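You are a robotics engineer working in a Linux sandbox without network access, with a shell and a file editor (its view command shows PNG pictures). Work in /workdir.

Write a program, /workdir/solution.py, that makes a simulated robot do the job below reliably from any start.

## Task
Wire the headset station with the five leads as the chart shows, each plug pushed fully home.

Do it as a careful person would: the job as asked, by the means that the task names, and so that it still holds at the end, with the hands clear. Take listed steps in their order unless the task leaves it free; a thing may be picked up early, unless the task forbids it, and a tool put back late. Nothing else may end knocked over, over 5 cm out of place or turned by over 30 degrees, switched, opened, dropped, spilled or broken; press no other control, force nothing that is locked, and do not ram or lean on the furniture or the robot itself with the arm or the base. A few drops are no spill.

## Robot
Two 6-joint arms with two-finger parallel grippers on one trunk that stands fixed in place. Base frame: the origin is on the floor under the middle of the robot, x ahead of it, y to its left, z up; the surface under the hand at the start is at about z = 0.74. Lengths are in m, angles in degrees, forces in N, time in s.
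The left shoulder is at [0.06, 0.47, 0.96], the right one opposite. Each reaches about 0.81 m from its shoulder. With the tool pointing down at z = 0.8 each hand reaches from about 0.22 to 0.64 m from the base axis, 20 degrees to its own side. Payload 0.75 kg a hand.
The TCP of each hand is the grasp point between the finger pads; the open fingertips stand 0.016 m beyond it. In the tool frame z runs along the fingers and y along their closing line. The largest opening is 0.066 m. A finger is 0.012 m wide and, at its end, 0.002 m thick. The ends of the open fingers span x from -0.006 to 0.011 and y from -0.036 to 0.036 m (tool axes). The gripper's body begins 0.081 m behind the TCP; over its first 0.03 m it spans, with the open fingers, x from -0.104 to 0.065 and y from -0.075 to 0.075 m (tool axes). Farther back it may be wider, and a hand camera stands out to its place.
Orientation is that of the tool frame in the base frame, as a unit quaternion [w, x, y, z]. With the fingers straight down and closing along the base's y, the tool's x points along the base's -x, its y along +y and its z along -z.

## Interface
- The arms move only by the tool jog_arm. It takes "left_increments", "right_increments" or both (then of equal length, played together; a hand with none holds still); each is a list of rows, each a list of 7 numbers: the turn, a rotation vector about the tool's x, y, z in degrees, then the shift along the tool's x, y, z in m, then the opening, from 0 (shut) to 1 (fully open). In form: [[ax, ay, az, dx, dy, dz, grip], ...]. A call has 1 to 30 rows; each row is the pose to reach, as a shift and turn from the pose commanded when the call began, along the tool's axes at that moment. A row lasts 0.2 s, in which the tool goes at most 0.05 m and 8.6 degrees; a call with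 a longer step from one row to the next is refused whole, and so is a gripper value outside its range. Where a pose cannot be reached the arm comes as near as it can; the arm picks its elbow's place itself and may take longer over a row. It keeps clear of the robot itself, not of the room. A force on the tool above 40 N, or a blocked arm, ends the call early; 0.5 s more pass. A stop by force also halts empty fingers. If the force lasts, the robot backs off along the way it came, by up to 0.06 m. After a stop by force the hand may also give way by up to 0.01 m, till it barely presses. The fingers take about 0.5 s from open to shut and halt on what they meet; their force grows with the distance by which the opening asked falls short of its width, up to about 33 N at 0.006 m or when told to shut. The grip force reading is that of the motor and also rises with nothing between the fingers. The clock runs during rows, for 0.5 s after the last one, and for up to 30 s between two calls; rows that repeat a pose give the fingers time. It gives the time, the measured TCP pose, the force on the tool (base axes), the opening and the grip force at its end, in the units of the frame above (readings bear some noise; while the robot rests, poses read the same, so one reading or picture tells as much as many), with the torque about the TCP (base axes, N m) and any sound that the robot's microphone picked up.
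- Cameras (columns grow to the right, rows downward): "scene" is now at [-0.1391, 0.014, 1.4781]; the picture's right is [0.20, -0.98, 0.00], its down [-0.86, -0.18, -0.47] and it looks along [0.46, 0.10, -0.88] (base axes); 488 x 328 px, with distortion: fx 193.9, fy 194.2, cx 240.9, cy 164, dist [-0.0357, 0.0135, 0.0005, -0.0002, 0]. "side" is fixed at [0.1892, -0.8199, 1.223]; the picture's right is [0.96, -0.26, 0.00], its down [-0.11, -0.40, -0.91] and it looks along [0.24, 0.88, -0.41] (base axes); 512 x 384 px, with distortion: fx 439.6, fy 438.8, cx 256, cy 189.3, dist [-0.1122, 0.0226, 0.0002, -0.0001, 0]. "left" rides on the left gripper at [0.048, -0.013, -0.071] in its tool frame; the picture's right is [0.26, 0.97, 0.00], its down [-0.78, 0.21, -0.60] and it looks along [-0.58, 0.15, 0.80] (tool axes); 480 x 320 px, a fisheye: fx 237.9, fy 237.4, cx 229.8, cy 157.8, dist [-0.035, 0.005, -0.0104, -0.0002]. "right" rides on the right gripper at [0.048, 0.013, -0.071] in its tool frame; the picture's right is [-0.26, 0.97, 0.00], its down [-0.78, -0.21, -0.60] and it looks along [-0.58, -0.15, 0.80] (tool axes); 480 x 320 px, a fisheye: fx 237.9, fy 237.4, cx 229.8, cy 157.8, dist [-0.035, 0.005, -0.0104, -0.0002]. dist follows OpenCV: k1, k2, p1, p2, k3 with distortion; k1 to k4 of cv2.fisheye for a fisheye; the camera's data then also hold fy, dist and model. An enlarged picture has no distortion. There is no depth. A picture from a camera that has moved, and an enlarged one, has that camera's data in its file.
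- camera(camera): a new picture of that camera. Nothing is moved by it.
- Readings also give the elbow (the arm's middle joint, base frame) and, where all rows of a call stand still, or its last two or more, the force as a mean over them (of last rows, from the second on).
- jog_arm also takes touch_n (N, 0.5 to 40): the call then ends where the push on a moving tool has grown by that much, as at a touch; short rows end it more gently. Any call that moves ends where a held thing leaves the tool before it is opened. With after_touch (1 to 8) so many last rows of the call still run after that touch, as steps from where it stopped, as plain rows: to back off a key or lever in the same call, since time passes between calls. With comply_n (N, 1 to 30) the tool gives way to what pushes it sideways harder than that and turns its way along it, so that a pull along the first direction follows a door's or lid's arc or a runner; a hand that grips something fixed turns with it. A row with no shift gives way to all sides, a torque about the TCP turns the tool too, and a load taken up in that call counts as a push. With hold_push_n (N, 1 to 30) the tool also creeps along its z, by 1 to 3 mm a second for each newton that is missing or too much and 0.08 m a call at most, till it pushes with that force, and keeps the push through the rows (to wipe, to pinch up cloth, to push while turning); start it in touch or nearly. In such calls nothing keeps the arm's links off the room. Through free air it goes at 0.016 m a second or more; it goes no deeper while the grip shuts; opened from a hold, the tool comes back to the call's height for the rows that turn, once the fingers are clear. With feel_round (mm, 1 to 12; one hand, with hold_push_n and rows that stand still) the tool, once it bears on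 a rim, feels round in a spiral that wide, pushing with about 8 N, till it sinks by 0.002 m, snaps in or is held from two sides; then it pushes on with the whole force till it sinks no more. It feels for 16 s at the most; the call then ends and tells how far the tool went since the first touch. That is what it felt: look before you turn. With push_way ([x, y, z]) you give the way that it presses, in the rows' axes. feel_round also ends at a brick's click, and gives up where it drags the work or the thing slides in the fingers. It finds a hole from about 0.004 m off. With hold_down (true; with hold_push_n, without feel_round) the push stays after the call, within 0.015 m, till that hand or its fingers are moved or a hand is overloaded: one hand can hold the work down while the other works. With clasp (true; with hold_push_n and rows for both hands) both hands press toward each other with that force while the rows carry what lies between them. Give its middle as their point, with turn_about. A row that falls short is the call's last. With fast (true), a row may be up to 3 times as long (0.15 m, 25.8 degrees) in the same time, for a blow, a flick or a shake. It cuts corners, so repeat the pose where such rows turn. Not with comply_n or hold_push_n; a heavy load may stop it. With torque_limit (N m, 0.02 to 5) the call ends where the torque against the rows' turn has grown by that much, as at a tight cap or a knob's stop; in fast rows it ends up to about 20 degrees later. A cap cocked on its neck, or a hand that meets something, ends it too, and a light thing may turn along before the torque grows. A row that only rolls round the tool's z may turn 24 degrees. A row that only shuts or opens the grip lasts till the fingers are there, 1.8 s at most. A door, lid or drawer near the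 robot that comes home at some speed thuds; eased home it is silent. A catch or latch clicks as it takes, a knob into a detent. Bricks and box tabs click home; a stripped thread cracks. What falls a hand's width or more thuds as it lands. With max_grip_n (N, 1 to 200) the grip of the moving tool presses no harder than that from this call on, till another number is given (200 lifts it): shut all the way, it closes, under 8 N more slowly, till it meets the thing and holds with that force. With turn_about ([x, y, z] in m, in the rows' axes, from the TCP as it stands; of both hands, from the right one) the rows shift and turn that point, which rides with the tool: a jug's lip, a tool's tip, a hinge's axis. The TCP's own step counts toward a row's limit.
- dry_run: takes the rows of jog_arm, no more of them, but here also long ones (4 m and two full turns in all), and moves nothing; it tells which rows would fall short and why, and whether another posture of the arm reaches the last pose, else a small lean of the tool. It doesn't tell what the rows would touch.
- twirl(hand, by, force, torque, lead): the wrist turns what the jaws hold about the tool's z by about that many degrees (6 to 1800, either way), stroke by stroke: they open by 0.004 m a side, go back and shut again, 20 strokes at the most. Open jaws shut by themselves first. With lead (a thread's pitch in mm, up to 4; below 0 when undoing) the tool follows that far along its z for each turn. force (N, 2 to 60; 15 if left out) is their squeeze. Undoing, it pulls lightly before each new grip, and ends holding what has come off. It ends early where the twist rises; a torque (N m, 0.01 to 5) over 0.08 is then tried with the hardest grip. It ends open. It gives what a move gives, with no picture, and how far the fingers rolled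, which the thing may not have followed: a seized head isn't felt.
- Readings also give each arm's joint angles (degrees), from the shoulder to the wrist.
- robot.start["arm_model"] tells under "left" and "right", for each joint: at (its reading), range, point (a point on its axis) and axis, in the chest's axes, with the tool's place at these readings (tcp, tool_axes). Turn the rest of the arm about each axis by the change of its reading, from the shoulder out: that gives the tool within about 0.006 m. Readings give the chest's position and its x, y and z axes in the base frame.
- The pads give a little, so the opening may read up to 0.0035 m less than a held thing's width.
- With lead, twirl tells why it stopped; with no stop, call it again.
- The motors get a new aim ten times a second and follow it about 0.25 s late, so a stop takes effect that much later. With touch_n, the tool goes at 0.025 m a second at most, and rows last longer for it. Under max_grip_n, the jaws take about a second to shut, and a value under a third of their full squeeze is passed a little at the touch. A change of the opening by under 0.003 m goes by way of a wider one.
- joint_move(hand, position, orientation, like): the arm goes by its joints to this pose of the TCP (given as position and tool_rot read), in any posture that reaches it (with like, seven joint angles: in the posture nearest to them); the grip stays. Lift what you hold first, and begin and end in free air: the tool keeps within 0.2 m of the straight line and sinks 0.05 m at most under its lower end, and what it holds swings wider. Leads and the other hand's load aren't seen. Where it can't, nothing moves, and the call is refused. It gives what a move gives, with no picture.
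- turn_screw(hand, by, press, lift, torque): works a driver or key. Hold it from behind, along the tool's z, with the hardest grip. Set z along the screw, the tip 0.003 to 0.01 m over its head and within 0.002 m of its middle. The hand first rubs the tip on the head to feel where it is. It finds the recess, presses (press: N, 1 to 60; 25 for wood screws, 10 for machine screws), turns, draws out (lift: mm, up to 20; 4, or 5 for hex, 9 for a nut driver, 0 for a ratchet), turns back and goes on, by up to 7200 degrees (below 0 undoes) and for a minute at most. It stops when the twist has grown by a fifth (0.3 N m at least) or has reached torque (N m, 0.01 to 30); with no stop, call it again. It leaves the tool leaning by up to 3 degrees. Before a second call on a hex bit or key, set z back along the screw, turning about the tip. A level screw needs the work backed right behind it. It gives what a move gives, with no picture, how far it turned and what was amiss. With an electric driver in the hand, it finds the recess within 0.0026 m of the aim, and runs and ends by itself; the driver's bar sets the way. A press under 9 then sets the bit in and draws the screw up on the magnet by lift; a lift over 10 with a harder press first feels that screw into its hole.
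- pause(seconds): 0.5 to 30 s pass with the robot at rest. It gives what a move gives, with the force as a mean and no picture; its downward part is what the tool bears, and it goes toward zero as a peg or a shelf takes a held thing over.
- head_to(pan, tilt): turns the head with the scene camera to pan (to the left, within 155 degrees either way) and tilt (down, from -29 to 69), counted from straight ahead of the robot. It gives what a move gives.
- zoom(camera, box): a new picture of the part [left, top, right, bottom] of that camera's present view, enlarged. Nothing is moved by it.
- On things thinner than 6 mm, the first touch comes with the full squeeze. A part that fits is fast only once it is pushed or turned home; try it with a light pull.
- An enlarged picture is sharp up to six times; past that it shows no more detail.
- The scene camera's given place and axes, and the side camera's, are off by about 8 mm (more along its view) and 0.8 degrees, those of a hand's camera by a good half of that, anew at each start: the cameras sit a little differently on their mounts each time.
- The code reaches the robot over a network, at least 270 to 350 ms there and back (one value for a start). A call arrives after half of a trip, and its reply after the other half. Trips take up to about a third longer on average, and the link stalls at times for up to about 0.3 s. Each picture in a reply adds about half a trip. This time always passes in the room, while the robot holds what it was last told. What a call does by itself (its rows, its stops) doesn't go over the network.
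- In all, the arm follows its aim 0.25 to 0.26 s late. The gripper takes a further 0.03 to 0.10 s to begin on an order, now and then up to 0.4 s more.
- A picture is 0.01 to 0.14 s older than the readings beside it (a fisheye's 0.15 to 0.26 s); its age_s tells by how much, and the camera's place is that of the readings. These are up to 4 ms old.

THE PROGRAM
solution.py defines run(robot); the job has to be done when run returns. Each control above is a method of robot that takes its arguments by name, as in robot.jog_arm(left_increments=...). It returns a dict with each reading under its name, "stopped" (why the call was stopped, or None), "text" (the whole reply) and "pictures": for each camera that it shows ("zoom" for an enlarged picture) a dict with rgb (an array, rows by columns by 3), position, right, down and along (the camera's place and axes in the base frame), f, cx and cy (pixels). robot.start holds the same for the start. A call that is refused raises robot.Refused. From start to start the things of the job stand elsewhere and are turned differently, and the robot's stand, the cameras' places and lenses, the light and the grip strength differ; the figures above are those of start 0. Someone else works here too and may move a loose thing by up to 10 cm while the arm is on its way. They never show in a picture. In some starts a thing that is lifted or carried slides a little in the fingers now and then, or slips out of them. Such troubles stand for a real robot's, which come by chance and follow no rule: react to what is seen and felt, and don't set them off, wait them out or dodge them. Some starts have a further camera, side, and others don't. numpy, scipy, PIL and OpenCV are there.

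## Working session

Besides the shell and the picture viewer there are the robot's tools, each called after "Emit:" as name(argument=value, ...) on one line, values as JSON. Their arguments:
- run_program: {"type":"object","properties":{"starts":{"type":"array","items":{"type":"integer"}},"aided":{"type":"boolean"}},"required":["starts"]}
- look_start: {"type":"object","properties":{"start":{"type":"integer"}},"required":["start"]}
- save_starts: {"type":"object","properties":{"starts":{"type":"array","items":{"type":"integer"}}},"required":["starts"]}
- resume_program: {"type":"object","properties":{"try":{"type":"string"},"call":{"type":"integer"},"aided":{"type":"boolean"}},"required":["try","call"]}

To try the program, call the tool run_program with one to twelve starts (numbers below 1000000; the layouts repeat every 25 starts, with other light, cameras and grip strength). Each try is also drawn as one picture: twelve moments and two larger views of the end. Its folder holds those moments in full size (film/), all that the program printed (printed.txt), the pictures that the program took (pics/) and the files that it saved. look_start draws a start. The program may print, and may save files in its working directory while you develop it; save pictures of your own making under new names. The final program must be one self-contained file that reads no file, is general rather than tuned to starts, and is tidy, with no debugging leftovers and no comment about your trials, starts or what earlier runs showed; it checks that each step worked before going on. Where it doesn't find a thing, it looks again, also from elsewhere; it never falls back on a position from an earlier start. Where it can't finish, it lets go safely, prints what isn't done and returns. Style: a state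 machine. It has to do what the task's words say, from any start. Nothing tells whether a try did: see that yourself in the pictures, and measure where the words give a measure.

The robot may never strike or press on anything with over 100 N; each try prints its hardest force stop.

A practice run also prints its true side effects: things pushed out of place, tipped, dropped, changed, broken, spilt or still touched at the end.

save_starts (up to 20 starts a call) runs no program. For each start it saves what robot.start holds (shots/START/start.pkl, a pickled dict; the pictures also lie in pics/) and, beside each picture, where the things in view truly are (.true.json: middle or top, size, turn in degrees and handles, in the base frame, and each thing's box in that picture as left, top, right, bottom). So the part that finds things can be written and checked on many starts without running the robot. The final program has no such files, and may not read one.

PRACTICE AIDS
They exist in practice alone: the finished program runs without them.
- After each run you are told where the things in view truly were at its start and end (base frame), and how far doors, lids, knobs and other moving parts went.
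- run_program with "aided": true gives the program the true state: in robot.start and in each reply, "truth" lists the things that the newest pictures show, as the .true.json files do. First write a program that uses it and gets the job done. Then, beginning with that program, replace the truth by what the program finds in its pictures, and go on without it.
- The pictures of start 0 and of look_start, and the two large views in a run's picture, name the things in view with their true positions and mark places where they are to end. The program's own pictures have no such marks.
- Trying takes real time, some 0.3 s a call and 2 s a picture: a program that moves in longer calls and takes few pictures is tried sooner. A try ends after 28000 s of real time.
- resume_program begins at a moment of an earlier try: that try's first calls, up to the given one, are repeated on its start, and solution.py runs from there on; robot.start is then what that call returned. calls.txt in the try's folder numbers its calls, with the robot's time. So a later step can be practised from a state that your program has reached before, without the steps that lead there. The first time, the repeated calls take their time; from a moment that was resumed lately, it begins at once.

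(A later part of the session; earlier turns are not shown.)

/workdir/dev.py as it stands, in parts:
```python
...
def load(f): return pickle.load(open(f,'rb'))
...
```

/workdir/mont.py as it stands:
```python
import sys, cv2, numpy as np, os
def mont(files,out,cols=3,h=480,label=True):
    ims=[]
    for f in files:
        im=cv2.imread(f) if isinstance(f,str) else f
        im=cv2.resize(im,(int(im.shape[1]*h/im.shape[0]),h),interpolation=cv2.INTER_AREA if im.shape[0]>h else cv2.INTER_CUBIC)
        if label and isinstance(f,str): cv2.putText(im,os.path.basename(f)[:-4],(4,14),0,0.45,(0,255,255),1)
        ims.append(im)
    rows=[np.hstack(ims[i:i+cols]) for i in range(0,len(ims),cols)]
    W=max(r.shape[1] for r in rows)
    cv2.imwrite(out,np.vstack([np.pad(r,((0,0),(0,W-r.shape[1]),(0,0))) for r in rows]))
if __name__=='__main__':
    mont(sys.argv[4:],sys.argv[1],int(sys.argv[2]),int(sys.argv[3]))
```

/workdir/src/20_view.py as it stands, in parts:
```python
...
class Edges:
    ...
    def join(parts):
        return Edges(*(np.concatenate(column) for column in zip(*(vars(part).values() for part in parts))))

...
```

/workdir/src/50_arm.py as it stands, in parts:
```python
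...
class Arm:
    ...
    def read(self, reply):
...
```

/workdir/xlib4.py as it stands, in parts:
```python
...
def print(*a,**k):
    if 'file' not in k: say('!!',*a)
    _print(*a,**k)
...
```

```bash
cd /workdir; awk '/^\[8[0-9] /,/^\[155 /' runs/016_start3/out.txt | cut -c1-220 | head -120
```

```text
[81 t181 r119] survey 
[84 t186 r122] choose 
[84 t186 r123] sight_socket black lead, link unit VIDEO Hold(side='left', tilt=12, back=0.55) cost 0.06 spot None lying [457.8 186.5 745.5] -36
     face 30 link unit VIDEO 1.00 478 d [ 0.  -1.1 -0.1 -0.3  0.1 -0.4] sg [0.4 0.1 0.3 0.4 0.6 0.6] at [489.8  88.  769.5  -0.3   0.1  -3.6]
[86 t193 r126] sight_plug 
     lying 31 HDMI 0.94 100 [473.8 188.4 745.6   0.6  -2.  -37.6] OK true black plug d[ 7.1 -3.9  0.1] yaw -4 tilt 90
[88 t198 r130] grasp black lead, link unit VIDEO Hold(side='left', tilt=18, back=0.72) cost 0.58 spot None lying [473.8 188.4 745.1] -38
       move 89 l err [0.3 1.  0.4] [-0.1  0.1  0.2] F [ 2.5 -0.4 -1.9] w 43.0
     lying 32 HDMI 0.95 225 [471.8 190.1 746.6   0.2  -2.2 -37.5] OK true black plug d[ 5.1 -2.2  1.1] yaw -4 tilt 90
     gaps [[5.0, 0.0], [5.0, 0.0]]
       move 91 l err [ 1.5 -0.7  1.6] [-0.1 -0.3  0.1] F [ 4.8 -1.6 -2.2] w 31.1
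       move 92 l err [ 0.2 -0.3  0.7] [ 0.  -0.2  0.2] F [-1.3  0.  -1.1] w 31.1
[93 t209 r135] carry 
[96 t220 r145] align 
     held 33 HDMI 0.94 151 d [-1.2  0.2  1.1  0.6 -2.6  0.3] sg [0.3 0.1 0.3 0.7 0.6 0.2] OK
     face 33 link unit VIDEO 0.99 415 d [-0.6 -0.1  0.4  0.1  0.2 -0. ] sg [0.4 0.1 0.2 0.4 0.7 1.2] at [489.2  88.  770.    0.1   0.2  -3.5]
       move 98 l err [0.7 0.9 0.2] [ 0.  -0.   0.1] F [-2.9  4.3 -2.2] w 19.9
     held 34 HDMI 0.93 148 d [ 0.1 -0.   0.1 -0.1 -0.5 -0. ] sg [0.3 0.1 0.3 0.8 0.7 0.2] OK
     face 34 link unit VIDEO 0.99 344 d [-0.   1.  -0.6 -0.   0.2 -0.1] sg [0.4 0.2 0.2 0.6 0.9 1.2] at [489.2  89.  769.4  -0.    0.2  -3.5]
       move 100 l err [ 0.8 -0.4 -0.8] [ 0.2 -0.2 -0.2] F [ 6.8 -7.8 -2. ] w 19.9
       move 101 l err [-0.3  1.  -0.4] [-0.1  0.2  0.2] F [ 2.5 -3.1 -1.2] w 19.9
     held 35 HDMI 0.93 146 d [-0.1  0.  -0.   0.1  0.3  0.1] sg [0.3 0.1 0.3 0.7 0.6 0.2] OK
     face 35 link unit VIDEO 0.99 350 d [-0.6  0.7 -0.3  0.   0.2 -0.1] sg [0.4 0.1 0.2 0.4 0.9 1. ] at [488.7  89.8 769.1   0.    0.2  -3.5]
[102 t229 r154] push 
       move 103 l err [-1.8 -0.5 -0.3] [-0.2  0.2  0.1] F [ 3.6 -4.7 -1.4] w 19.9
       move 104 l err [-6.9 -0.4 -0.8] [-0.4  0.9  0.1] F [-6.4  2.3 -2. ] w 19.9
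       move 105 l err [-8.6 -0.4 -0.9] [-0.7  1.1 -0.1] F [-7.7  2.6  3. ] w 19.9
       move 106 l err [ 0.5 -0.2  0.6] [ 0.2 -0.2 -0.1] F [ 7.3 -8.3 -1.1] w 19.9
[106 t241 r163] align 
     held 36 HDMI 0.94 164 d [-0.   0.1  1.4 -0.4 -5.1  0.2] sg [0.2 0.1 0.3 0.7 0.6 0.2] OK
     face 36 link unit VIDEO 0.99 390 d [ 0.4 -1.6  0.9  0.1  0.2 -0. ] sg [0.4 0.1 0.2 0.4 0.7 1.1] at [489.   88.2 770.    0.1   0.2  -3.5]
       move 108 l err [ 0.8  0.1 -0.5] [-0.1 -0.   0.1] F [ 3.8 -2.8 -1.7] w 19.9
     held 37 HDMI 0.94 163 d [ 0.  -0.  -0.1 -0.1 -0.  -0. ] sg [0.2 0.1 0.3 0.8 0.7 0.2] OK
     face 37 link unit VIDEO 0.99 354 d [ 0.2  0.6 -0.7 -0.2  0.2 -0.1] sg [0.4 0.1 0.2 0.5 0.8 0.9] at [489.3  88.8 769.2  -0.2   0.2  -3.5]
[109 t244 r167] push 
       move 110 l err [-3.5 -0.6  0.2] [-0.   0.3  0.2] F [-3.4  2.6 -2.9] w 19.9
       move 111 l err [0.  0.8 1.1] [ 0.  -0.1 -0.1] F [ 3.9 -5.6 -0.9] w 19.9
[111 t250 r171] align 
     held 38 HDMI 0.86 145 d [-0.  -0.  -0.2  0.1  0.6  0. ] sg [0.2 0.1 0.3 0.7 0.6 0.2] OK
     face 38 link unit VIDEO 0.99 390 d [-0.2 -1.1  0.2 -0.2  0.2 -0. ] sg [0.4 0.1 0.2 0.4 0.6 0.9] at [489.1  87.7 769.4  -0.2   0.2  -3.4]
       move 113 l err [-0.8  0.5  0.3] [-0.   0.2 -0.1] F [-5.6  6.  -1. ] w 19.9
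     held 39 HDMI 0.94 162 d [-0.  -0.  -0.1 -0.1  0.2 -0. ] sg [0.2 0.1 0.3 0.7 0.7 0.2] OK
     face 39 link unit VIDEO 0.98 357 d [ 0.   1.1 -0.4 -0.2  0.2 -0.1] sg [0.4 0.1 0.2 0.4 0.8 0.9] at [489.2  88.8 769.   -0.2   0.2  -3.5]
       move 115 l err [ 0.2  0.4 -0.7] [-0.2  0.1 -0.2] F [ 1.3 -2.5 -1.5] w 19.9
       move 116 l err [-0.7 -0.1 -0.4] [-0. -0. -0.] F [ 1.9 -2.8 -2.4] w 19.9
     held 40 HDMI 0.93 160 d [ 0.  -0.   0.  -0.  -0.2 -0. ] sg [0.2 0.1 0.3 0.7 0.6 0.2] OK
     face 40 link unit VIDEO 0.98 358 d [-0.2  0.4 -0.2 -0.1  0.2 -0.1] sg [0.4 0.1 0.2 0.4 0.8 0.9] at [489.   89.2 768.8  -0.1   0.2  -3.5]
[117 t259 r180] push 
       move 118 l err [-3.3 -2.7 -0.9] [ 0.2  0.5 -0. ] F [ 2.4 -6.2 -0.6] w 19.9
       move 119 l err [-0.1 -0.1  0.3] [ 0.1 -0.   0.1] F [-3.6  4.1 -2. ] w 19.9
[119 t265 r184] align 
     held 41 HDMI 0.87 147 d [-0.   0.   0.   0.1 -0.   0. ] sg [0.2 0.1 0.3 0.7 0.6 0.2] OK
     face 41 link unit VIDEO 0.99 395 d [-0.1 -1.5  0.4 -0.1  0.2 -0. ] sg [0.4 0.1 0.2 0.4 0.6 0.9] at [488.8  87.7 769.3  -0.1   0.2  -3.5]
       move 121 l err [0.2 0.  0. ] [ 0.1 -0.1  0.2] F [ 2.5 -2.8 -1. ] w 19.9
     held 42 HDMI 0.94 162 d [ 0.  -0.  -0.  -0.1 -0.  -0. ] sg [0.2 0.1 0.3 0.7 0.6 0.2] OK
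     face 42 link unit VIDEO 0.99 367 d [ 0.2  1.2 -0.2 -0.2  0.2 -0.1] sg [0.4 0.1 0.2 0.5 0.8 0.9] at [489.1  88.9 769.1  -0.2   0.2  -3.5]
       move 123 l err [-0.7  1.2 -0.3] [-0.1  0.  -0.1] F [-0.3  1.1 -2.1] w 19.9
       move 124 l err [ 0.1 -0.2 -0.3] [ 0.  -0.1 -0.2] F [-1.7  2.8 -1.9] w 19.9
     held 43 HDMI 0.93 157 d [-0.1  0.   0.   0.1  0.1  0. ] sg [0.2 0.1 0.3 0.7 0.6 0.2] OK
     face 43 link unit VIDEO 0.99 353 d [ 0.1 -0.4 -0.1 -0.2  0.2 -0.1] sg [0.4 0.1 0.2 0.4 0.8 0.8] at [489.2  88.5 768.9  -0.2   0.2  -3.5]
[125 t274 r192] push 
       move 126 l err [-3.6 -2.   0.3] [0.  0.4 0.2] F [-4.9  2.4 -1. ] w 19.9
       move 127 l err [-0.4 -0.3 -1.2] [-0.1  0.  -0.1] F [ 7.5 -9.7 -1.6] w 19.9
[127 t281 r197] align 
     held 44 HDMI 0.86 143 d [ 0.  0. -0.  0. -0.  0.] sg [0.2 0.1 0.3 0.7 0.6 0.2] OK
     face 44 link unit VIDEO 0.99 409 d [-0.2 -0.6  0.4 -0.1  0.2 -0. ] sg [0.3 0.1 0.2 0.4 0.6 0.9] at [489.   87.9 769.4  -0.1   0.2  -3.5]
       move 129 l err [ 0.5 -0.7  0.3] [ 0.1 -0.   0. ] F [ 0.8 -0.4 -2.8] w 19.9
     held 45 HDMI 0.94 163 d [ 0.  -0.   0.  -0.1 -0.1 -0. ] sg [0.2 0.1 0.3 0.7 0.6 0.2] OK
     face 45 link unit VIDEO 0.99 368 d [ 0.2  0.9 -0.2 -0.2  0.2 -0.1] sg [0.3 0.1 0.2 0.5 0.8 0.9] at [489.3  88.8 769.2  -0.2   0.2  -3.5]
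       move 131 l err [-0.  -0.2  1.3] [-0.1 -0.  -0.1] F [ 0.1  1.5 -1.8] w 19.9
       move 132 l err [0.3 1.3 1.7] [ 0.2 -0.1 -0.2] F [-0.2  1.  -0.5] w 19.9
     held 46 HDMI 0.91 154 d [-0.   0.  -0.1 -0.   0.2  0. ] sg [0.2 0.1 0.3 0.7 0.6 0.2] OK
     face 46 link unit VIDEO 1.00 342 d [-0.3  0.2 -0.2 -0.3  0.2 -0. ] sg [0.4 0.1 0.2 0.5 0.8 0.9] at [489.   89.  769.   -0.2   0.2  -3.4]
       move 134 l err [-0.1  0.5  0.6] [-0.  -0.2 -0.1] F [ 2.4 -0.6 -1.7] w 19.9
       move 135 l err [-0.1 -0.4 -1.8] [-0.2  0.1  0.1] F [ 3.8 -4.6 -1.7] w 19.9
     held 47 HDMI 0.96 178 d [ 0.1 -0.   0.  -0.  -0.5 -0. ] sg [0.2 0.1 0.3 0.8 0.6 0.2] OK
     face 47 link unit VIDEO 0.99 366 d [ 0.1 -0.2  0.2 -0.2  0.2 -0. ] sg [0.3 0.1 0.2 0.4 0.8 0.8] at [489.1  88.8 769.1  -0.1   0.2  -3.5]
       move 137 l err [-0.3 -0.  -0.7] [-0.1  0.1  0.1] F [ 1.2 -1.1 -1.5] w 19.9
       move 138 l err [-1.1 -1.5  0.8] [0.1 0.1 0.1] F [-0.1  1.2 -1.5] w 19.9
     held 48 HDMI 0.95 163 d [-0.1  0.  -0.   0.1  0.6  0.1] sg [0.2 0.1 0.3 0.7 0.6 0.2] OK
     face 48 link unit VIDEO 0.99 367 d [-0.1 -0.3 -0.1 -0.2  0.2 -0. ] sg [0.4 0.1 0.2 0.4 0.8 0.8] at [489.   88.5 769.   -0.2   0.2  -3.5]
       move 140 l err [ 0.3 -0.5 -0.8] [-0.1 -0.  -0.1] F [ 2.1 -3.1 -2.5] w 19.9
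       move 141 l err [-0.7 -0.   1.5] [-0.2  0.1  0.1] F [-4.6  5.5 -2.3] w 19.9
[141 t307 r218] push 
       move 142 l err [-3.3 -1.4 -1.7] [0.1 0.5 0. ] F [-0.2 -1.  -0.9] w 19.9
[142 t310 r220] give_back 
!! black lead, link unit VIDEO: the plug doesn't enter
[143 t312 r223] carry 
[145 t319 r228] put_down 
       move 146 l err [0.4 0.  0.5] [-0.1  0.  -0.1] F [-1.7  3.8 -0.8] w 19.9
       move 148 l err [ 0.8 -1.6  2.6] [ 0.3 -0.1 -0.1] F [ 3.1 -4.2 -1.5] w 29.0
[148 t325 r232] survey 
[151 t330 r234] choose 
[151 t330 r236] sight_socket black lead, link unit VIDEO Hold(side='left', tilt=21, back=0.55) cost 0.00 spot None lying [418.7 147.3 745.5] 18
     face 51 link unit VIDEO 1.00 479 d [ 0.8 -0.7  1.   0.4  0.1 -0. ] sg [0.5 0.1 0.3 0.4 0.8 0.7] at [489.8  87.8 770.    0.4   0.1  -3.5]
[153 t338 r239] sight_plug 
     lying 52 HDMI 0.94 96 [433.2 157.  744.    2.1  -2.5  14.3] OK true black plug d[ 7.7  3.1 -1.8] yaw -4 tilt 90
[155 t342 r241] grasp black lead, link unit VIDEO Hold(side='left', tilt=21, back=0.55) cost 0.00 spot None lying [433.2 157.1 743.2] 14
```

View /workdir/runs/016_start3/film.png

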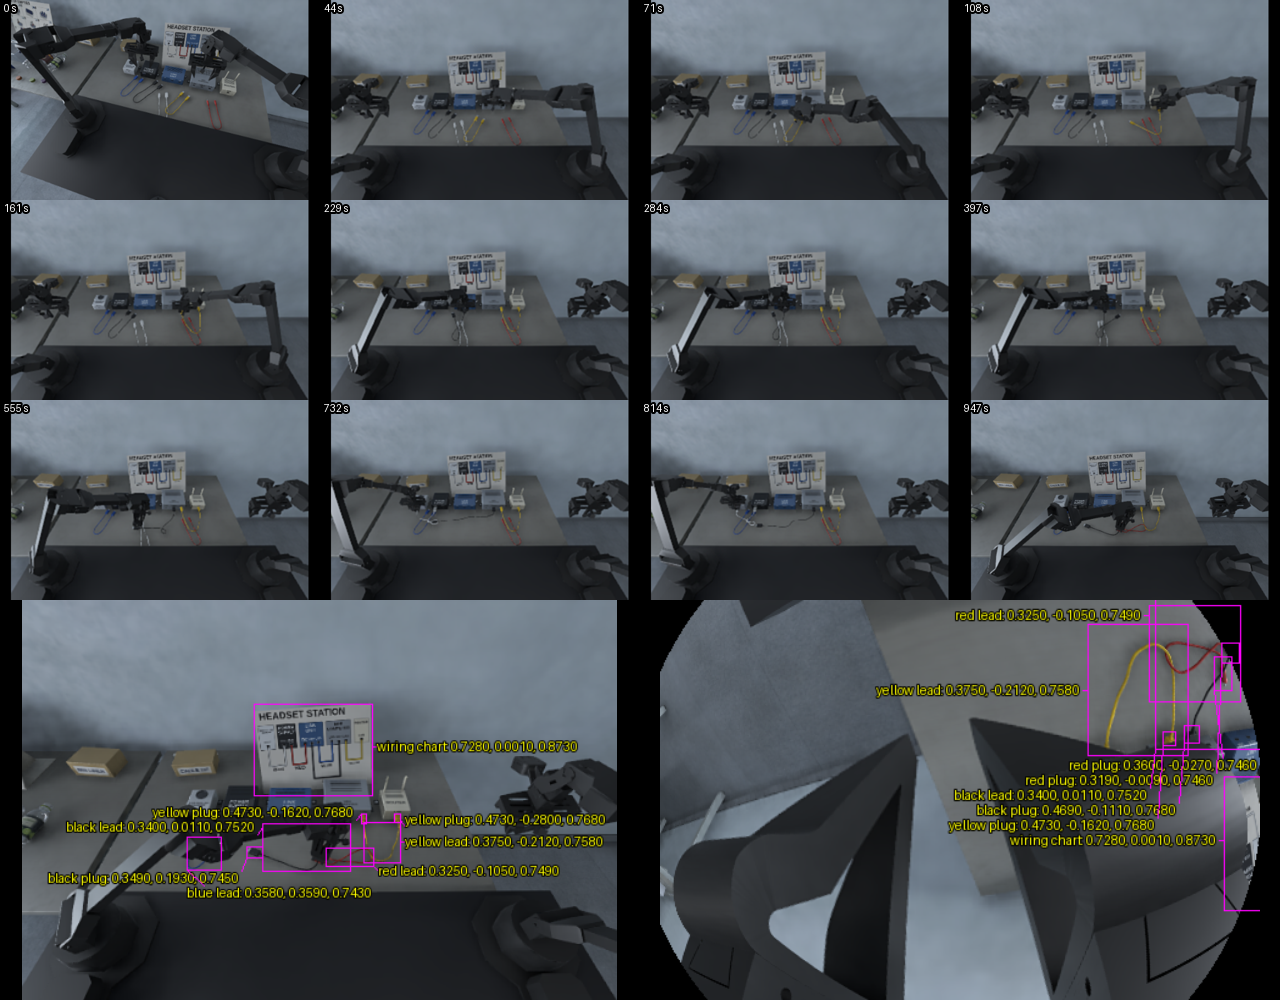

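```bash
cd /workdir; V=runs/016_start3/v; python3 mont.py tmp/m.png 3 480 $V/032*_o.jpg $V/033*_o.jpg $V/035*_o.jpg $V/035_l_align.jpg $V/037*_o.jpg $V/079*_o.jpg
```

```text
(no output)
```

View /workdir/tmp/m.png

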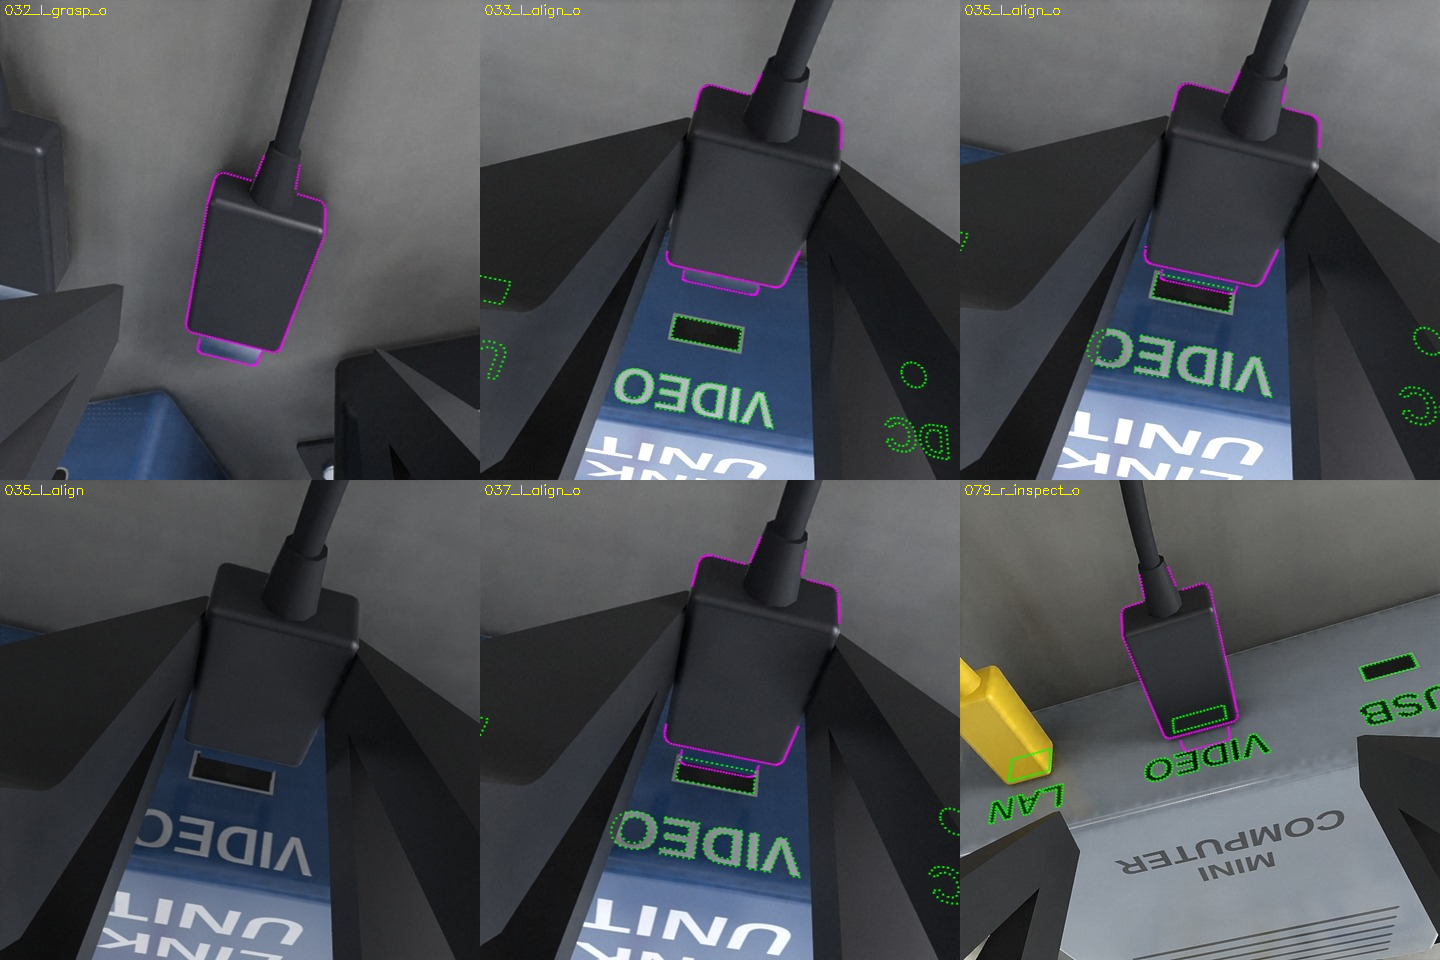

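```bash
cd /workdir; cat > pushes.py <<'EOF'
import sys,re,glob
for d in sorted(sum([glob.glob(f'runs/{a}*') for a in sys.argv[1:]],[])):
    L=open(d+'/out.txt').read().split('\n'); print('==',d); st=''; last=''; name=''; cur=''
    for l in L:
        m=re.match(r'\[(\d+) t(\d+) r(\d+)\] (\w+) ?(.*)',l)
        if m:
            if cur: print(cur); cur=''
            c,t,r,st,i=m.groups()
            if st=='grasp': name=re.sub(r"Hold\(side='(.)\w+', tilt=(\S+), back=(\S+)\).*",r'\1 \2 \3',i).replace(' lead,',''); print(name)
            if st=='push': cur=f'   {c}: pre {last} ->'
        m=re.match(r'\s+move \d+ \w err (\[.*?\]) (\[.*?\]) F (\[.*?\])',l)
        if m:
            e=' '.join(m.group(1)[1:-1].split()); F=' '.join('%.0f'%float(x) for x in m.group(3)[1:-1].split()); last=f'F({F})'
            if st=='push': cur+=f' ({e}) F({F}) |'
        if l.startswith('   >>') and st=='push': cur+=' SNAP' if 'snap' in l else ' STOP' if 'force' in l else ' REACH'
    print(cur)
EOF
python3 pushes.py 016_start3 016_start6 016_start0
```

```text
== runs/016_start0
yellow router LAN r 15 0.55
   43: pre F(-6 -1 -2) -> (-1.2 -0.5 -0.6) F(1 1 -2) | (-4.2 0. -0.5) F(-6 0 1) | SNAP (-4.6 -0.2 -0.8) F(-13 -2 5) |
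yellow mini computer LAN r 18 0.55
   68: pre F(-1 -0 -2) -> (-1.3 0.2 0.7) F(-4 -1 -2) | SNAP (-4.1 0. 0.4) F(-7 -1 3) |
black link unit VIDEO l 42 0.55
black mini computer VIDEO r 42 0.72
black link unit VIDEO l 42 0.55
   126: pre F(4 -8 -2) -> (-3.7 -2.5 -2.9) F(-4 5 -2) | (0.3 0.4 2.) F(2 -1 -1) |
   131: pre F(-7 10 -0) -> (-0.8 2. -5.8) F(4 -7 -2) | (-8.7 -1.4 -8.5) F(3 -15 -0) | STOP (-11.1 -1.5 -8.9) F(-1 -2 2) | (2.8 -5.6 17.7) F(0 -2 -2) |
   149: pre F(5 -9 -2) -> (-3.7 -2.3 3.6) F(-4 -0 0) | (0.2 -0. 2.) F(-5 8 -0) |
   165: pre F(0 -1 -1) -> (-3.7 -2.5 2.9) F(1 -7 -1) | (-0.2 -0.5 2.1) F(-2 2 -2) |
   181: pre F(-2 2 0) -> (-1.1 -1.5 4.8) F(1 -5 -1) | STOP (-9.3 -2. 4.2) F(-1 -2 0) | STOP (-11.7 -2.1 3.3) F(-3 2 0) |
black mini computer VIDEO r 42 0.55
   218: pre F(3 2 -1) -> (-1.7 1.1 0.6) F(-2 2 0) | SNAP (-3.4 1.3 0.8) F(-7 -3 3) |
white charger INPUT l 18 0.55
   254: pre F(-5 2 -1) -> (-1.7 -0.7 -0.5) F(2 -1 -2) | (-5.4 0.3 -0.4) F(-8 2 3) | SNAP (-4.5 1. -0.9) F(-12 4 4) |
white power supply USB l 15 0.55
   291: pre F(-4 4 -2) -> (-2.3 -0.1 0.8) F(-5 3 -4) | (0.5 -0.8 -1.2) F(8 -6 -3) |
   307: pre F(-0 1 -1) -> (-3.3 -1.5 0.2) F(-6 2 0) | (1.1 -1.2 -0.2) F(9 -7 -3) |
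   323: pre F(3 -2 -2) -> (-2.9 -0.2 0.6) F(-8 5 -3) | (-0.4 0.7 -0.1) F(-2 2 -2) |
   339: pre F(-3 2 -1) -> (-3.6 -1.9 1.3) F(-10 4 -1) | (0.4 0.4 0.3) F(-3 2 -2) |
   355: pre F(-2 1 -2) -> (-3.8 -1.7 0.) F(-9 4 -2) |
white power supply USB l 15 0.55
   386: pre F(3 -2 -2) -> (-3.5 -1.7 0.4) F(-7 3 -0) | (1.1 -0.8 0.1) F(7 -5 -2) |
   400: pre F(-3 3 -1) -> (-1.9 0.1 0.9) F(0 -1 -0) | SNAP (-4.1 0.8 0.6) F(-11 6 0) |
red power supply DC r 18 0.55
red power supply DC l 18 0.55
red power supply DC l 18 0.55
red power supply DC l 18 0.55
red power supply DC l 18 0.55

== runs/016_start3
yellow router LAN r 18 0.55
   46: pre F(2 1 -0) -> (-1. -0.6 -0.7) F(-4 -2 -2) | (-4.1 0.7 -1.1) F(-5 -1 1) | SNAP (-4.4 0.6 -1.4) F(-7 -0 4) |
yellow mini computer LAN r 18 0.55
   74: pre F(1 -0 -2) -> (-1.9 0.6 -0.) F(-4 -3 -1) | (-7.8 1.4 0.2) F(-15 -8 5) | SNAP (-6.1 1.4 0.1) F(-14 -9 4) |
black link unit VIDEO l 18 0.72
   102: pre F(2 -3 -1) -> (-1.8 -0.5 -0.3) F(4 -5 -1) | (-6.9 -0.4 -0.8) F(-6 2 -2) | (-8.6 -0.4 -0.9) F(-8 3 3) | (0.5 -0.2 0.6) F(7 -8 -1) |
   109: pre F(4 -3 -2) -> (-3.5 -0.6 0.2) F(-3 3 -3) | (0. 0.8 1.1) F(4 -6 -1) |
   117: pre F(2 -3 -2) -> (-3.3 -2.7 -0.9) F(2 -6 -1) | (-0.1 -0.1 0.3) F(-4 4 -2) |
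   125: pre F(-2 3 -2) -> (-3.6 -2. 0.3) F(-5 2 -1) | (-0.4 -0.3 -1.2) F(8 -10 -2) |
   141: pre F(-5 6 -2) -> (-3.3 -1.4 -1.7) F(-0 -1 -1) |
black link unit VIDEO l 21 0.55
   176: pre F(0 0 -0) -> (-2.4 0.6 -0.1) F(-10 11 -4) | (0.6 -0.9 -0.4) F(6 -7 -2) |
   181: pre F(3 -4 -1) -> (-2.3 -0. -0.3) F(-9 8 -2) | (-0.3 -0. -0.4) F(0 2 -3) |
   186: pre F(-1 -0 -0) -> (-2.6 -1. -0.6) F(3 -6 -2) | (0.2 -0.2 0.7) F(-2 2 -2) |
   197: pre F(4 -4 -1) -> (-2.3 -0.6 -0.2) F(-2 2 -2) | (-0.1 0.3 -0.3) F(0 1 -2) |
   213: pre F(6 -6 -3) -> (-2.8 -1.1 -0.) F(-6 6 -0) |
black mini computer VIDEO r 15 0.55
   239: pre F(3 3 -1) -> (-1.9 0.7 0.) F(-3 -2 -2) | (-7.3 1. 0.2) F(-4 1 4) | SNAP (-5.7 1. -0.2) F(-1 4 4) |
white power supply USB l 15 0.55
white power supply USB l 15 0.55
   301: pre F(-1 -0 -1) -> (-2.1 -0.3 0.3) F(-1 -2 -0) | (-5.4 -0.2 -1.4) F(-7 1 3) | SNAP (-5.7 0.1 -1.2) F(-10 3 6) |
white charger INPUT l 12 0.55
   333: pre F(-1 -0 -2) -> (-1.9 0.1 -0.3) F(-8 2 -3) | (-5. 0.7 -0.4) F(-10 2 3) | (-5.9 1.2 -0.6) F(-17 2 3) | (1.1 0.3 -0.5) F(6 -2 -1) |
   349: pre F(5 -0 -1) -> (-1. -0.4 0.7) F(-8 0 1) | (-4.3 0.4 0.5) F(-11 0 7) | (-6.4 0.7 0.5) F(-17 2 11) | (2.1 0. -0.4) F(8 -2 -2) |
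   359: pre F(-2 1 -2) -> (-1.7 0. -0.1) F(-4 0 -3) | (-5.3 0.5 -0.3) F(-6 1 4) | (-5.7 0.9 -0.5) F(-7 1 3) | (-0.5 -1. -1.) F(5 -3 -2) |
   372: pre F(-3 0 -2) -> (-1. -0.1 -0.6) F(-4 -1 -3) | (-4. 0.5 -0.6) F(-7 -0 2) | SNAP (-4.7 0.9 -0.8) F(-7 1 5) |
red power supply DC r 9 0.55
red link unit DC r 18 0.55
red link unit DC l 12 0.55

== runs/016_start6
yellow mini computer LAN r 21 0.55
   39: pre F(-6 -4 -2) -> (-0.8 0.3 0.4) F(1 2 -0) | SNAP (-3.8 0.2 0.2) F(-14 -8 4) |
yellow router LAN r 18 0.55
   75: pre F(1 1 -1) -> (-1.3 -0.2 -0.1) F(-3 -1 -2) | (-4.1 -0.2 -0.1) F(-9 -2 -1) | SNAP (-4.5 -0.3 -0.3) F(-6 -0 4) |
black link unit VIDEO l 15 0.55
   100: pre F(1 -1 0) -> (-2.2 -0.6 0.6) F(-2 1 -0) | (-7.1 -1. 0.9) F(-26 20 2) | SNAP (-5.7 -0.8 0.2) F(-1 -2 5) |
black mini computer VIDEO l 21 0.55
black mini computer VIDEO l 21 0.55
black mini computer VIDEO r 3 0.55
   160: pre F(-9 -7 -2) -> (-1.2 0.6 0.1) F(0 1 -2) | (-7. 0.6 -0.6) F(-25 -18 -2) | (-8. 0.7 -4.4) F(-12 -6 2) | (0.3 -0. 0.8) F(1 2 -1) |
   178: pre F(17 12 -3) -> (-1.9 0.6 0.7) F(-18 -14 -4) | (-4.2 0.8 0.5) F(-9 -6 4) | STOP (-4.9 1. 6.5) F(10 10 5) | STOP (29.5 0.4 6.3) F(-20 -15 -4) |
   195: pre F(6 6 -1) -> (-3.3 2.8 -0.5) F(-3 -1 -1) | (0.2 -1.2 -0.1) F(1 0 -2) |
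   206: pre F(3 2 -1) -> (-1.7 0.6 -0.2) F(4 6 0) | (-6.4 0.4 -0.1) F(-20 -13 1) | SNAP (-4.9 0.3 -1.1) F(-9 -6 4) |
white charger INPUT l 15 0.55
   237: pre F(-1 0 -2) -> (-1.4 -0.8 -0.9) F(1 -1 0) | (-4.6 -0.3 -0.9) F(-4 0 3) | SNAP (-5.3 -0.4 -1.1) F(-5 -0 1) |
white power supply USB l 12 0.55
   265: pre F(-7 4 -1) -> (-1.9 -0. -0.9) F(-1 -0 1) | SNAP (-4.3 -0. -1.3) F(-6 2 2) |
red power supply DC r 15 0.55
red power supply DC l 3 0.72
   306: pre F(0 -1 -3) -> (-2.3 -0.4 0.2) F(-2 0 1) | (0.4 0.3 0.3) F(1 -1 -2) |
   320: pre F(-1 0 -2) -> (-2.1 -0.1 1.) F(-10 4 -0) | (-6.5 -0.6 -1.7) F(-12 5 0) | SNAP (-5.9 -0.7 -2.1) F(-3 0 3) |
red link unit DC l 21 0.55
   346: pre F(-4 6 -1) -> (-0.7 -0.2 0.7) F(4 -4 -0) | (-5.6 -0.5 -0.3) F(-10 6 3) | SNAP (-4.3 -0.5 -1.4) F(-4 1 2) |
blue link unit USB l 30 0.55
   372: pre F(7 -9 -2) -> (-1.9 -0.6 0.3) F(-3 1 -1) | (-6.9 -0.6 0.9) F(-20 18 1) | SNAP (-5.4 -0.8 0.2) F(-9 5 3) |
blue mini computer USB l 21 0.55
```

```bash
cd /workdir; cat > tmp/tr.py <<'EOF'
import sys,re,glob,pickle
import numpy as np
def loads(f):
    out=[]
    with open(f,'rb') as h:
        while True:
            try: out.append(pickle.load(h))
            except EOFError: return out
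d=sys.argv[1]; col=sys.argv[2]; a,b=int(sys.argv[3]),int(sys.argv[4])
for f in sorted(glob.glob(d+'/v/*.pkl')):
    n=int(f.split('/')[-1][:3])
    if a<=n<=b:
        L=loads(f); T=[t for t in L[-1][3] if t['name']==col+' plug']
        print(f.split('/')[-1],[(t['centre'],t['yaw'],t['tilt']) for t in T])
print(T[0])
EOF
python3 tmp/tr.py runs/016_start3 black 33 79
```

```text
033_l_align.pkl [([0.436, 0.088, 0.769], -89.0, 90), ([0.424, 0.16, 0.745], -90.0, 90)]
034_l_align.pkl [([0.456, 0.09, 0.77], -90.0, 88), ([0.434, 0.164, 0.745], -69.0, 90)]
035_l_align.pkl [([0.455, 0.09, 0.769], -90.0, 87), ([0.435, 0.164, 0.745], -69.0, 90)]
036_l_align.pkl [([0.439, 0.091, 0.769], -90.0, 93), ([0.439, 0.165, 0.745], -65.0, 90)]
037_l_align.pkl [([0.456, 0.089, 0.769], -90.0, 88), ([0.439, 0.165, 0.745], -65.0, 90)]
038_l_align.pkl [([0.439, 0.092, 0.771], -90.0, 87), ([0.44, 0.165, 0.745], -65.0, 90)]
039_l_align.pkl [([0.454, 0.089, 0.77], -90.0, 87), ([0.44, 0.165, 0.745], -65.0, 90)]
040_l_align.pkl [([0.455, 0.089, 0.769], -90.0, 88), ([0.44, 0.165, 0.745], -65.0, 90)]
041_l_align.pkl [([0.439, 0.091, 0.77], -90.0, 88), ([0.44, 0.165, 0.745], -65.0, 90)]
042_l_align.pkl [([0.455, 0.089, 0.77], -90.0, 88), ([0.44, 0.165, 0.745], -65.0, 90)]
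043_l_align.pkl [([0.455, 0.09, 0.769], -89.0, 88), ([0.44, 0.165, 0.745], -65.0, 90)]
044_l_align.pkl [([0.439, 0.09, 0.768], -89.0, 88), ([0.44, 0.165, 0.745], -65.0, 90)]
045_l_align.pkl [([0.455, 0.088, 0.77], -90.0, 88), ([0.44, 0.165, 0.745], -65.0, 90)]
046_l_align.pkl [([0.456, 0.091, 0.771], -90.0, 88), ([0.44, 0.165, 0.745], -65.0, 90)]
047_l_align.pkl [([0.455, 0.09, 0.767], -90.0, 88), ([0.44, 0.165, 0.745], -65.0, 90)]
048_l_align.pkl [([0.454, 0.089, 0.77], -90.0, 87), ([0.44, 0.165, 0.745], -65.0, 90)]
051_l_sight_socket.pkl [([0.386, 0.034, 0.746], -124.0, 88), ([0.41, 0.15, 0.745], -72.0, 90)]
052_l_sight_plug.pkl [([0.386, 0.034, 0.746], -124.0, 88), ([0.41, 0.15, 0.745], -72.0, 90)]
053_l_grasp.pkl [([0.386, 0.034, 0.746], -124.0, 88), ([0.41, 0.15, 0.745], -72.0, 90)]
054_l_align.pkl [([0.403, 0.014, 0.746], -130.0, 87), ([0.436, 0.089, 0.771], -89.0, 89)]
055_l_align.pkl [([0.412, 0.006, 0.746], -137.0, 87), ([0.455, 0.088, 0.77], -90.0, 88)]
056_l_align.pkl [([0.416, 0.003, 0.746], -138.0, 87), ([0.456, 0.09, 0.77], -89.0, 88)]
057_l_align.pkl [([0.417, 0.002, 0.747], -138.0, 86), ([0.455, 0.09, 0.769], -88.0, 82)]
058_l_align.pkl [([0.418, 0.001, 0.746], -138.0, 88), ([0.455, 0.09, 0.771], -89.0, 87)]
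059_l_align.pkl [([0.414, 0.004, 0.746], -129.0, 89), ([0.44, 0.09, 0.769], -90.0, 87)]
060_l_align.pkl [([0.419, 0.003, 0.746], -137.0, 88), ([0.455, 0.09, 0.77], -90.0, 88)]
061_l_align.pkl [([0.414, 0.006, 0.746], -129.0, 89), ([0.439, 0.091, 0.769], -89.0, 87)]
062_l_align.pkl [([0.42, 0.004, 0.746], -136.0, 88), ([0.455, 0.09, 0.77], -90.0, 88)]
063_l_align.pkl [([0.415, 0.007, 0.746], -128.0, 88), ([0.439, 0.091, 0.77], -90.0, 88)]
064_l_align.pkl [([0.423, 0.004, 0.746], -135.0, 87), ([0.456, 0.089, 0.77], -90.0, 88)]
065_l_align.pkl [([0.424, 0.005, 0.747], -135.0, 86), ([0.455, 0.091, 0.768], -89.0, 82)]
066_l_align.pkl [([0.424, 0.006, 0.746], -134.0, 87), ([0.455, 0.09, 0.77], -89.0, 88)]
067_l_align.pkl [([0.418, 0.01, 0.746], -127.0, 88), ([0.439, 0.092, 0.769], -90.0, 87)]
068_l_align.pkl [([0.424, 0.008, 0.746], -133.0, 87), ([0.454, 0.088, 0.769], -90.0, 88)]
069_l_align.pkl [([0.425, 0.009, 0.746], -133.0, 87), ([0.455, 0.09, 0.768], -90.0, 88)]
070_l_align.pkl [([0.426, 0.009, 0.747], -133.0, 86), ([0.455, 0.09, 0.771], -89.0, 88)]
071_l_align.pkl [([0.427, 0.01, 0.747], -132.0, 85), ([0.456, 0.091, 0.768], -88.0, 82)]
074_r_sight_socket.pkl [([0.344, 0.057, 0.746], -114.0, 90), ([0.342, 0.156, 0.745], -78.0, 90)]
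075_r_sight_plug.pkl [([0.344, 0.057, 0.746], -114.0, 90), ([0.342, 0.156, 0.745], -78.0, 90)]
076_r_grasp.pkl [([0.344, 0.057, 0.746], -114.0, 90), ([0.342, 0.156, 0.745], -78.0, 90)]
077_r_align.pkl [([0.435, -0.108, 0.767], -90.0, 89), ([0.338, 0.135, 0.746], -12.0, 87)]
078_r_align.pkl [([0.455, -0.11, 0.77], -90.0, 88), ([0.335, 0.135, 0.746], -5.0, 87)]
079_r_inspect.pkl [([0.469, -0.109, 0.769], -90.0, 88), ([0.334, 0.134, 0.747], -3.0, 86)]
{'name': 'black plug', 'centre': [0.469, -0.109, 0.769], 'size': [0.021, 0.011, 0.05], 'yaw': -90.0, 'tilt': 88, 'foot_top_z': [0.762, 0.775]}
```

```bash
cd /workdir; awk '/^\[155 /,/^\[214 /' runs/016_start3/out.txt | cut -c1-170 | grep -v 'face' | head -70; V=runs/016_start3/v; python3 mont.py tmp/m.png 3 480 $V/056*_o.jpg $V/057*_o.jpg $V/058*_o.jpg $V/056_l_align.jpg $V/057_l_align.jpg $V/058_l_align.jpg
```

```text
[155 t342 r241] grasp black lead, link unit VIDEO Hold(side='left', tilt=21, back=0.55) cost 0.00 spot None lying [433.2 157.1 743.2] 14
       move 156 l err [-1.1 -1.7  0.6] [0.1 0.1 0.4] F [ 0.2 -1.4 -2.5] w 42.8
     lying 53 HDMI 0.82 183 [431.6 157.  745.4   0.5  -4.2  14.5] OK true black plug d[ 6.1  3.1 -0.8] yaw -3 tilt 90
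     gaps [[5.0, 0.09], [5.0, 0.0]]
       move 158 l err [1.1 0.4 0.4] [-0.1 -0.2 -0.2] F [ 3.8 -5.7 -1.8] w 30.9
       move 159 l err [-0.2 -0.3  2.9] [0.  0.  0.2] F [-1.7  1.4  0.1] w 30.9
       move 160 l err [ 1.4 -1.8  2.2] [ 0.3 -0.1  0.1] F [-0.2 -0.5  1.4] w 30.4
[161 t356 r247] carry 
[164 t364 r255] align 
     held 54 HDMI 0.91 160 d [-2.1  0.2  2.2 -0.1 -2.   0.8] sg [0.2 0.1 0.2 0.5 0.4 0.3] OK
       move 166 l err [-0.7 -0.8 -0. ] [-0.1  0.1  0.1] F [ 1.4 -0.4 -2.8] w 19.9
     held 55 HDMI 0.87 156 d [ 0.2 -0.1 -0.1 -0.1 -0.2 -0.2] sg [0.2 0.1 0.2 0.5 0.4 0.3] OK
       move 168 l err [ 0.6 -2.1  3.6] [ 0.5 -0.4 -0. ] F [ 2.2 -3.2 -0.6] w 19.9
       move 169 l err [1.4 0.2 0.3] [-0.1 -0.2 -0.1] F [ 5.1 -5.6 -1.9] w 19.9
     held 56 HDMI 0.74 161 d [-0.1 -0.5  2.6 -0.2 -5.7 -1. ] sg [0.2 0.1 0.2 0.7 0.4 0.2] OK
       move 171 l err [0.1 1.4 0.5] [-0.  0. -0.] F [ 4.7 -4.6 -0.3] w 19.9
       move 172 l err [-0.7 -0.3 -0. ] [-0.   0.1 -0.1] F [ 0.1 -1.  -1.3] w 19.9
     held 57 HDMI 0.86 150 d [-0.2  0.4 -2.4  0.1  5.6  0.8] sg [0.2 0.1 0.2 0.5 0.4 0.3] OK
       move 174 l err [ 0.3  0.4 -0.4] [0.1 0.1 0.2] F [ 4.2 -5.2 -1.5] w 19.9
       move 175 l err [-0.1  0.4  1.6] [ 0.  0. -0.] F [ 0.2  0.  -0.1] w 19.9
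     held 58 HDMI 0.92 167 d [ 0.   0.1 -0.1  0.1  0.2  0.2] sg [0.2 0.1 0.2 0.5 0.4 0.3] OK
[176 t385 r275] push 
       move 177 l err [-2.4  0.6 -0.1] [-0.1  0.3 -0. ] F [-9.5 10.7 -3.8] w 19.9
       move 178 l err [ 0.6 -0.9 -0.4] [ 0.   0.1 -0. ] F [ 5.9 -6.6 -2. ] w 19.9
[178 t391 r280] align 
     held 59 HDMI 0.90 157 d [-0.2  0.1  0.1  0.2  0.3  0.1] sg [0.2 0.1 0.2 0.5 0.4 0.3] OK
       move 180 l err [0.2 1.4 0.1] [ 0.   0.2 -0.2] F [ 2.7 -3.5 -1. ] w 19.9
     held 60 HDMI 0.87 155 d [ 0.3 -0.1 -0.2 -0.2 -0.4 -0.3] sg [0.2 0.1 0.2 0.5 0.4 0.3] OK
[181 t394 r284] push 
       move 182 l err [-2.3 -0.  -0.3] [0.1 0.2 0.2] F [-8.9  7.7 -1.6] w 19.9
       move 183 l err [-0.3 -0.  -0.4] [-0.   0.1 -0.2] F [ 0.4  1.5 -2.8] w 19.9
[183 t400 r289] align 
     held 61 HDMI 0.87 152 d [-0.2  0.1  0.1  0.1  0.4  0.1] sg [0.2 0.1 0.2 0.6 0.4 0.3] OK
       move 185 l err [-0.3  0.8  0.5] [-0.1 -0.   0.1] F [-0.9 -0.1 -0.1] w 19.9
     held 62 HDMI 0.90 165 d [ 0.2 -0.1 -0.1 -0.1 -0.3 -0.2] sg [0.2 0.1 0.2 0.5 0.4 0.3] OK
[186 t403 r293] push 
       move 187 l err [-2.6 -1.  -0.6] [ 0.1  0.3 -0.1] F [ 2.8 -5.7 -1.7] w 19.9
       move 188 l err [ 0.2 -0.2  0.7] [ 0.1 -0.  -0.1] F [-2.1  1.5 -1.7] w 19.9
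[188 t409 r298] align 
     held 63 HDMI 0.88 155 d [-0.2  0.1  0.2  0.2  0.3  0.2] sg [0.2 0.1 0.2 0.5 0.4 0.3] OK
       move 190 l err [ 0.6 -0.4  0.1] [ 0.1 -0.1  0. ] F [ 0.  -0.8 -2.4] w 19.9
     held 64 HDMI 0.74 156 d [-0.  -0.6  2.5 -0.4 -5.8 -1.2] sg [0.2 0.1 0.2 0.7 0.4 0.3] OK
       move 192 l err [0.2 0.6 1.4] [-0.1 -0.2  0.1] F [ 0.1 -0.8 -0.7] w 19.9
       move 193 l err [-0.2  0.3 -0.9] [-0.1  0.1  0. ] F [ 3.2 -2.5  0. ] w 19.9
     held 65 HDMI 0.88 152 d [-0.1  0.4 -2.5  0.2  5.3  0.8] sg [0.2 0.1 0.2 0.5 0.4 0.3] OK
       move 195 l err [-0.1 -0.1 -1. ] [-0.   0.   0.1] F [ 4.4 -5.8 -1.3] w 19.9
       move 196 l err [ 0.3 -0.2  1.2] [ 0.  -0.1 -0.1] F [ 3.9 -4.  -1. ] w 19.9
     held 66 HDMI 0.88 156 d [ 0.1  0.1 -0.1  0.1  0.1  0.2] sg [0.2 0.1 0.2 0.5 0.4 0.3] OK
[197 t424 r313] push 
       move 198 l err [-2.3 -0.6 -0.2] [-0.1  0.2  0.1] F [-2.3  2.1 -2.2] w 19.9
       move 199 l err [-0.1  0.3 -0.3] [-0.1  0.1  0.1] F [ 0.   0.9 -2.1] w 19.9
[199 t431 r318] align 
     held 67 HDMI 0.88 154 d [-0.2  0.   0.1  0.2  0.5  0.1] sg [0.2 0.1 0.2 0.5 0.4 0.3] OK
       move 201 l err [-0.9 -0.5 -0.3] [ 0.1 -0.1 -0. ] F [ 4.2 -5.8 -1.7] w 19.9
     held 68 HDMI 0.93 185 d [ 0.1 -0.  -0.2 -0.  -0.1 -0. ] sg [0.2 0.1 0.2 0.5 0.4 0.3] OK
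       move 203 l err [ 0.1  0.3 -1. ] [-0.1 -0.1  0.1] F [-2.   2.3 -1.1] w 19.9
       move 204 l err [-0.2 -0.1 -1. ] [-0.1  0.2 -0.1] F [ 5.5 -6.6 -1.2] w 19.9
     held 69 HDMI 0.89 160 d [ 0.  -0.1  0.1 -0.2 -0.1 -0.3] sg [0.2 0.1 0.2 0.5 0.4 0.3] OK
       move 206 l err [ 0.3 -0.1  0.9] [ 0.1 -0.1  0.1] F [-0.3  0.6 -1.4] w 19.9
       move 207 l err [-0.2  0.1  1.8] [-0.1  0.  -0.1] F [-6.7  9.6 -0.8] w 19.9
     held 70 HDMI 0.72 135 d [-0.1 -0.5  2.5 -0.2 -5.7 -1. ] sg [0.2 0.1 0.2 0.7 0.5 0.2] OK
       move 209 l err [-0.8 -0.7  1. ] [ 0.1  0.  -0. ] F [-3.8  5.1 -0.8] w 19.9
       move 210 l err [-0.   0.4 -0.8] [-0.  -0.1  0. ] F [ 1.2 -1.7 -0.3] w 19.9
     held 71 HDMI 0.88 155 d [-0.1  0.4 -2.4  0.3  5.3  0.9] sg [0.2 0.1 0.2 0.5 0.4 0.3] OK
       move 212 l err [ 0.2  0.6 -1. ] [-0.1  0.   0. ] F [ 2.3 -3.7 -2. ] w 19.9
       move 213 l err [ 0.  -0.4 -0.3] [ 0.  -0.  -0.2] F [ 5.6 -5.7 -2.9] w 19.9
[213 t456 r342] push 
       move 214 l err [-2.8 -1.1 -0. ] [-0.1  0.3  0.1] F [-6.1  5.6 -0.5] w 19.9
[214 t459 r343] give_back 
```

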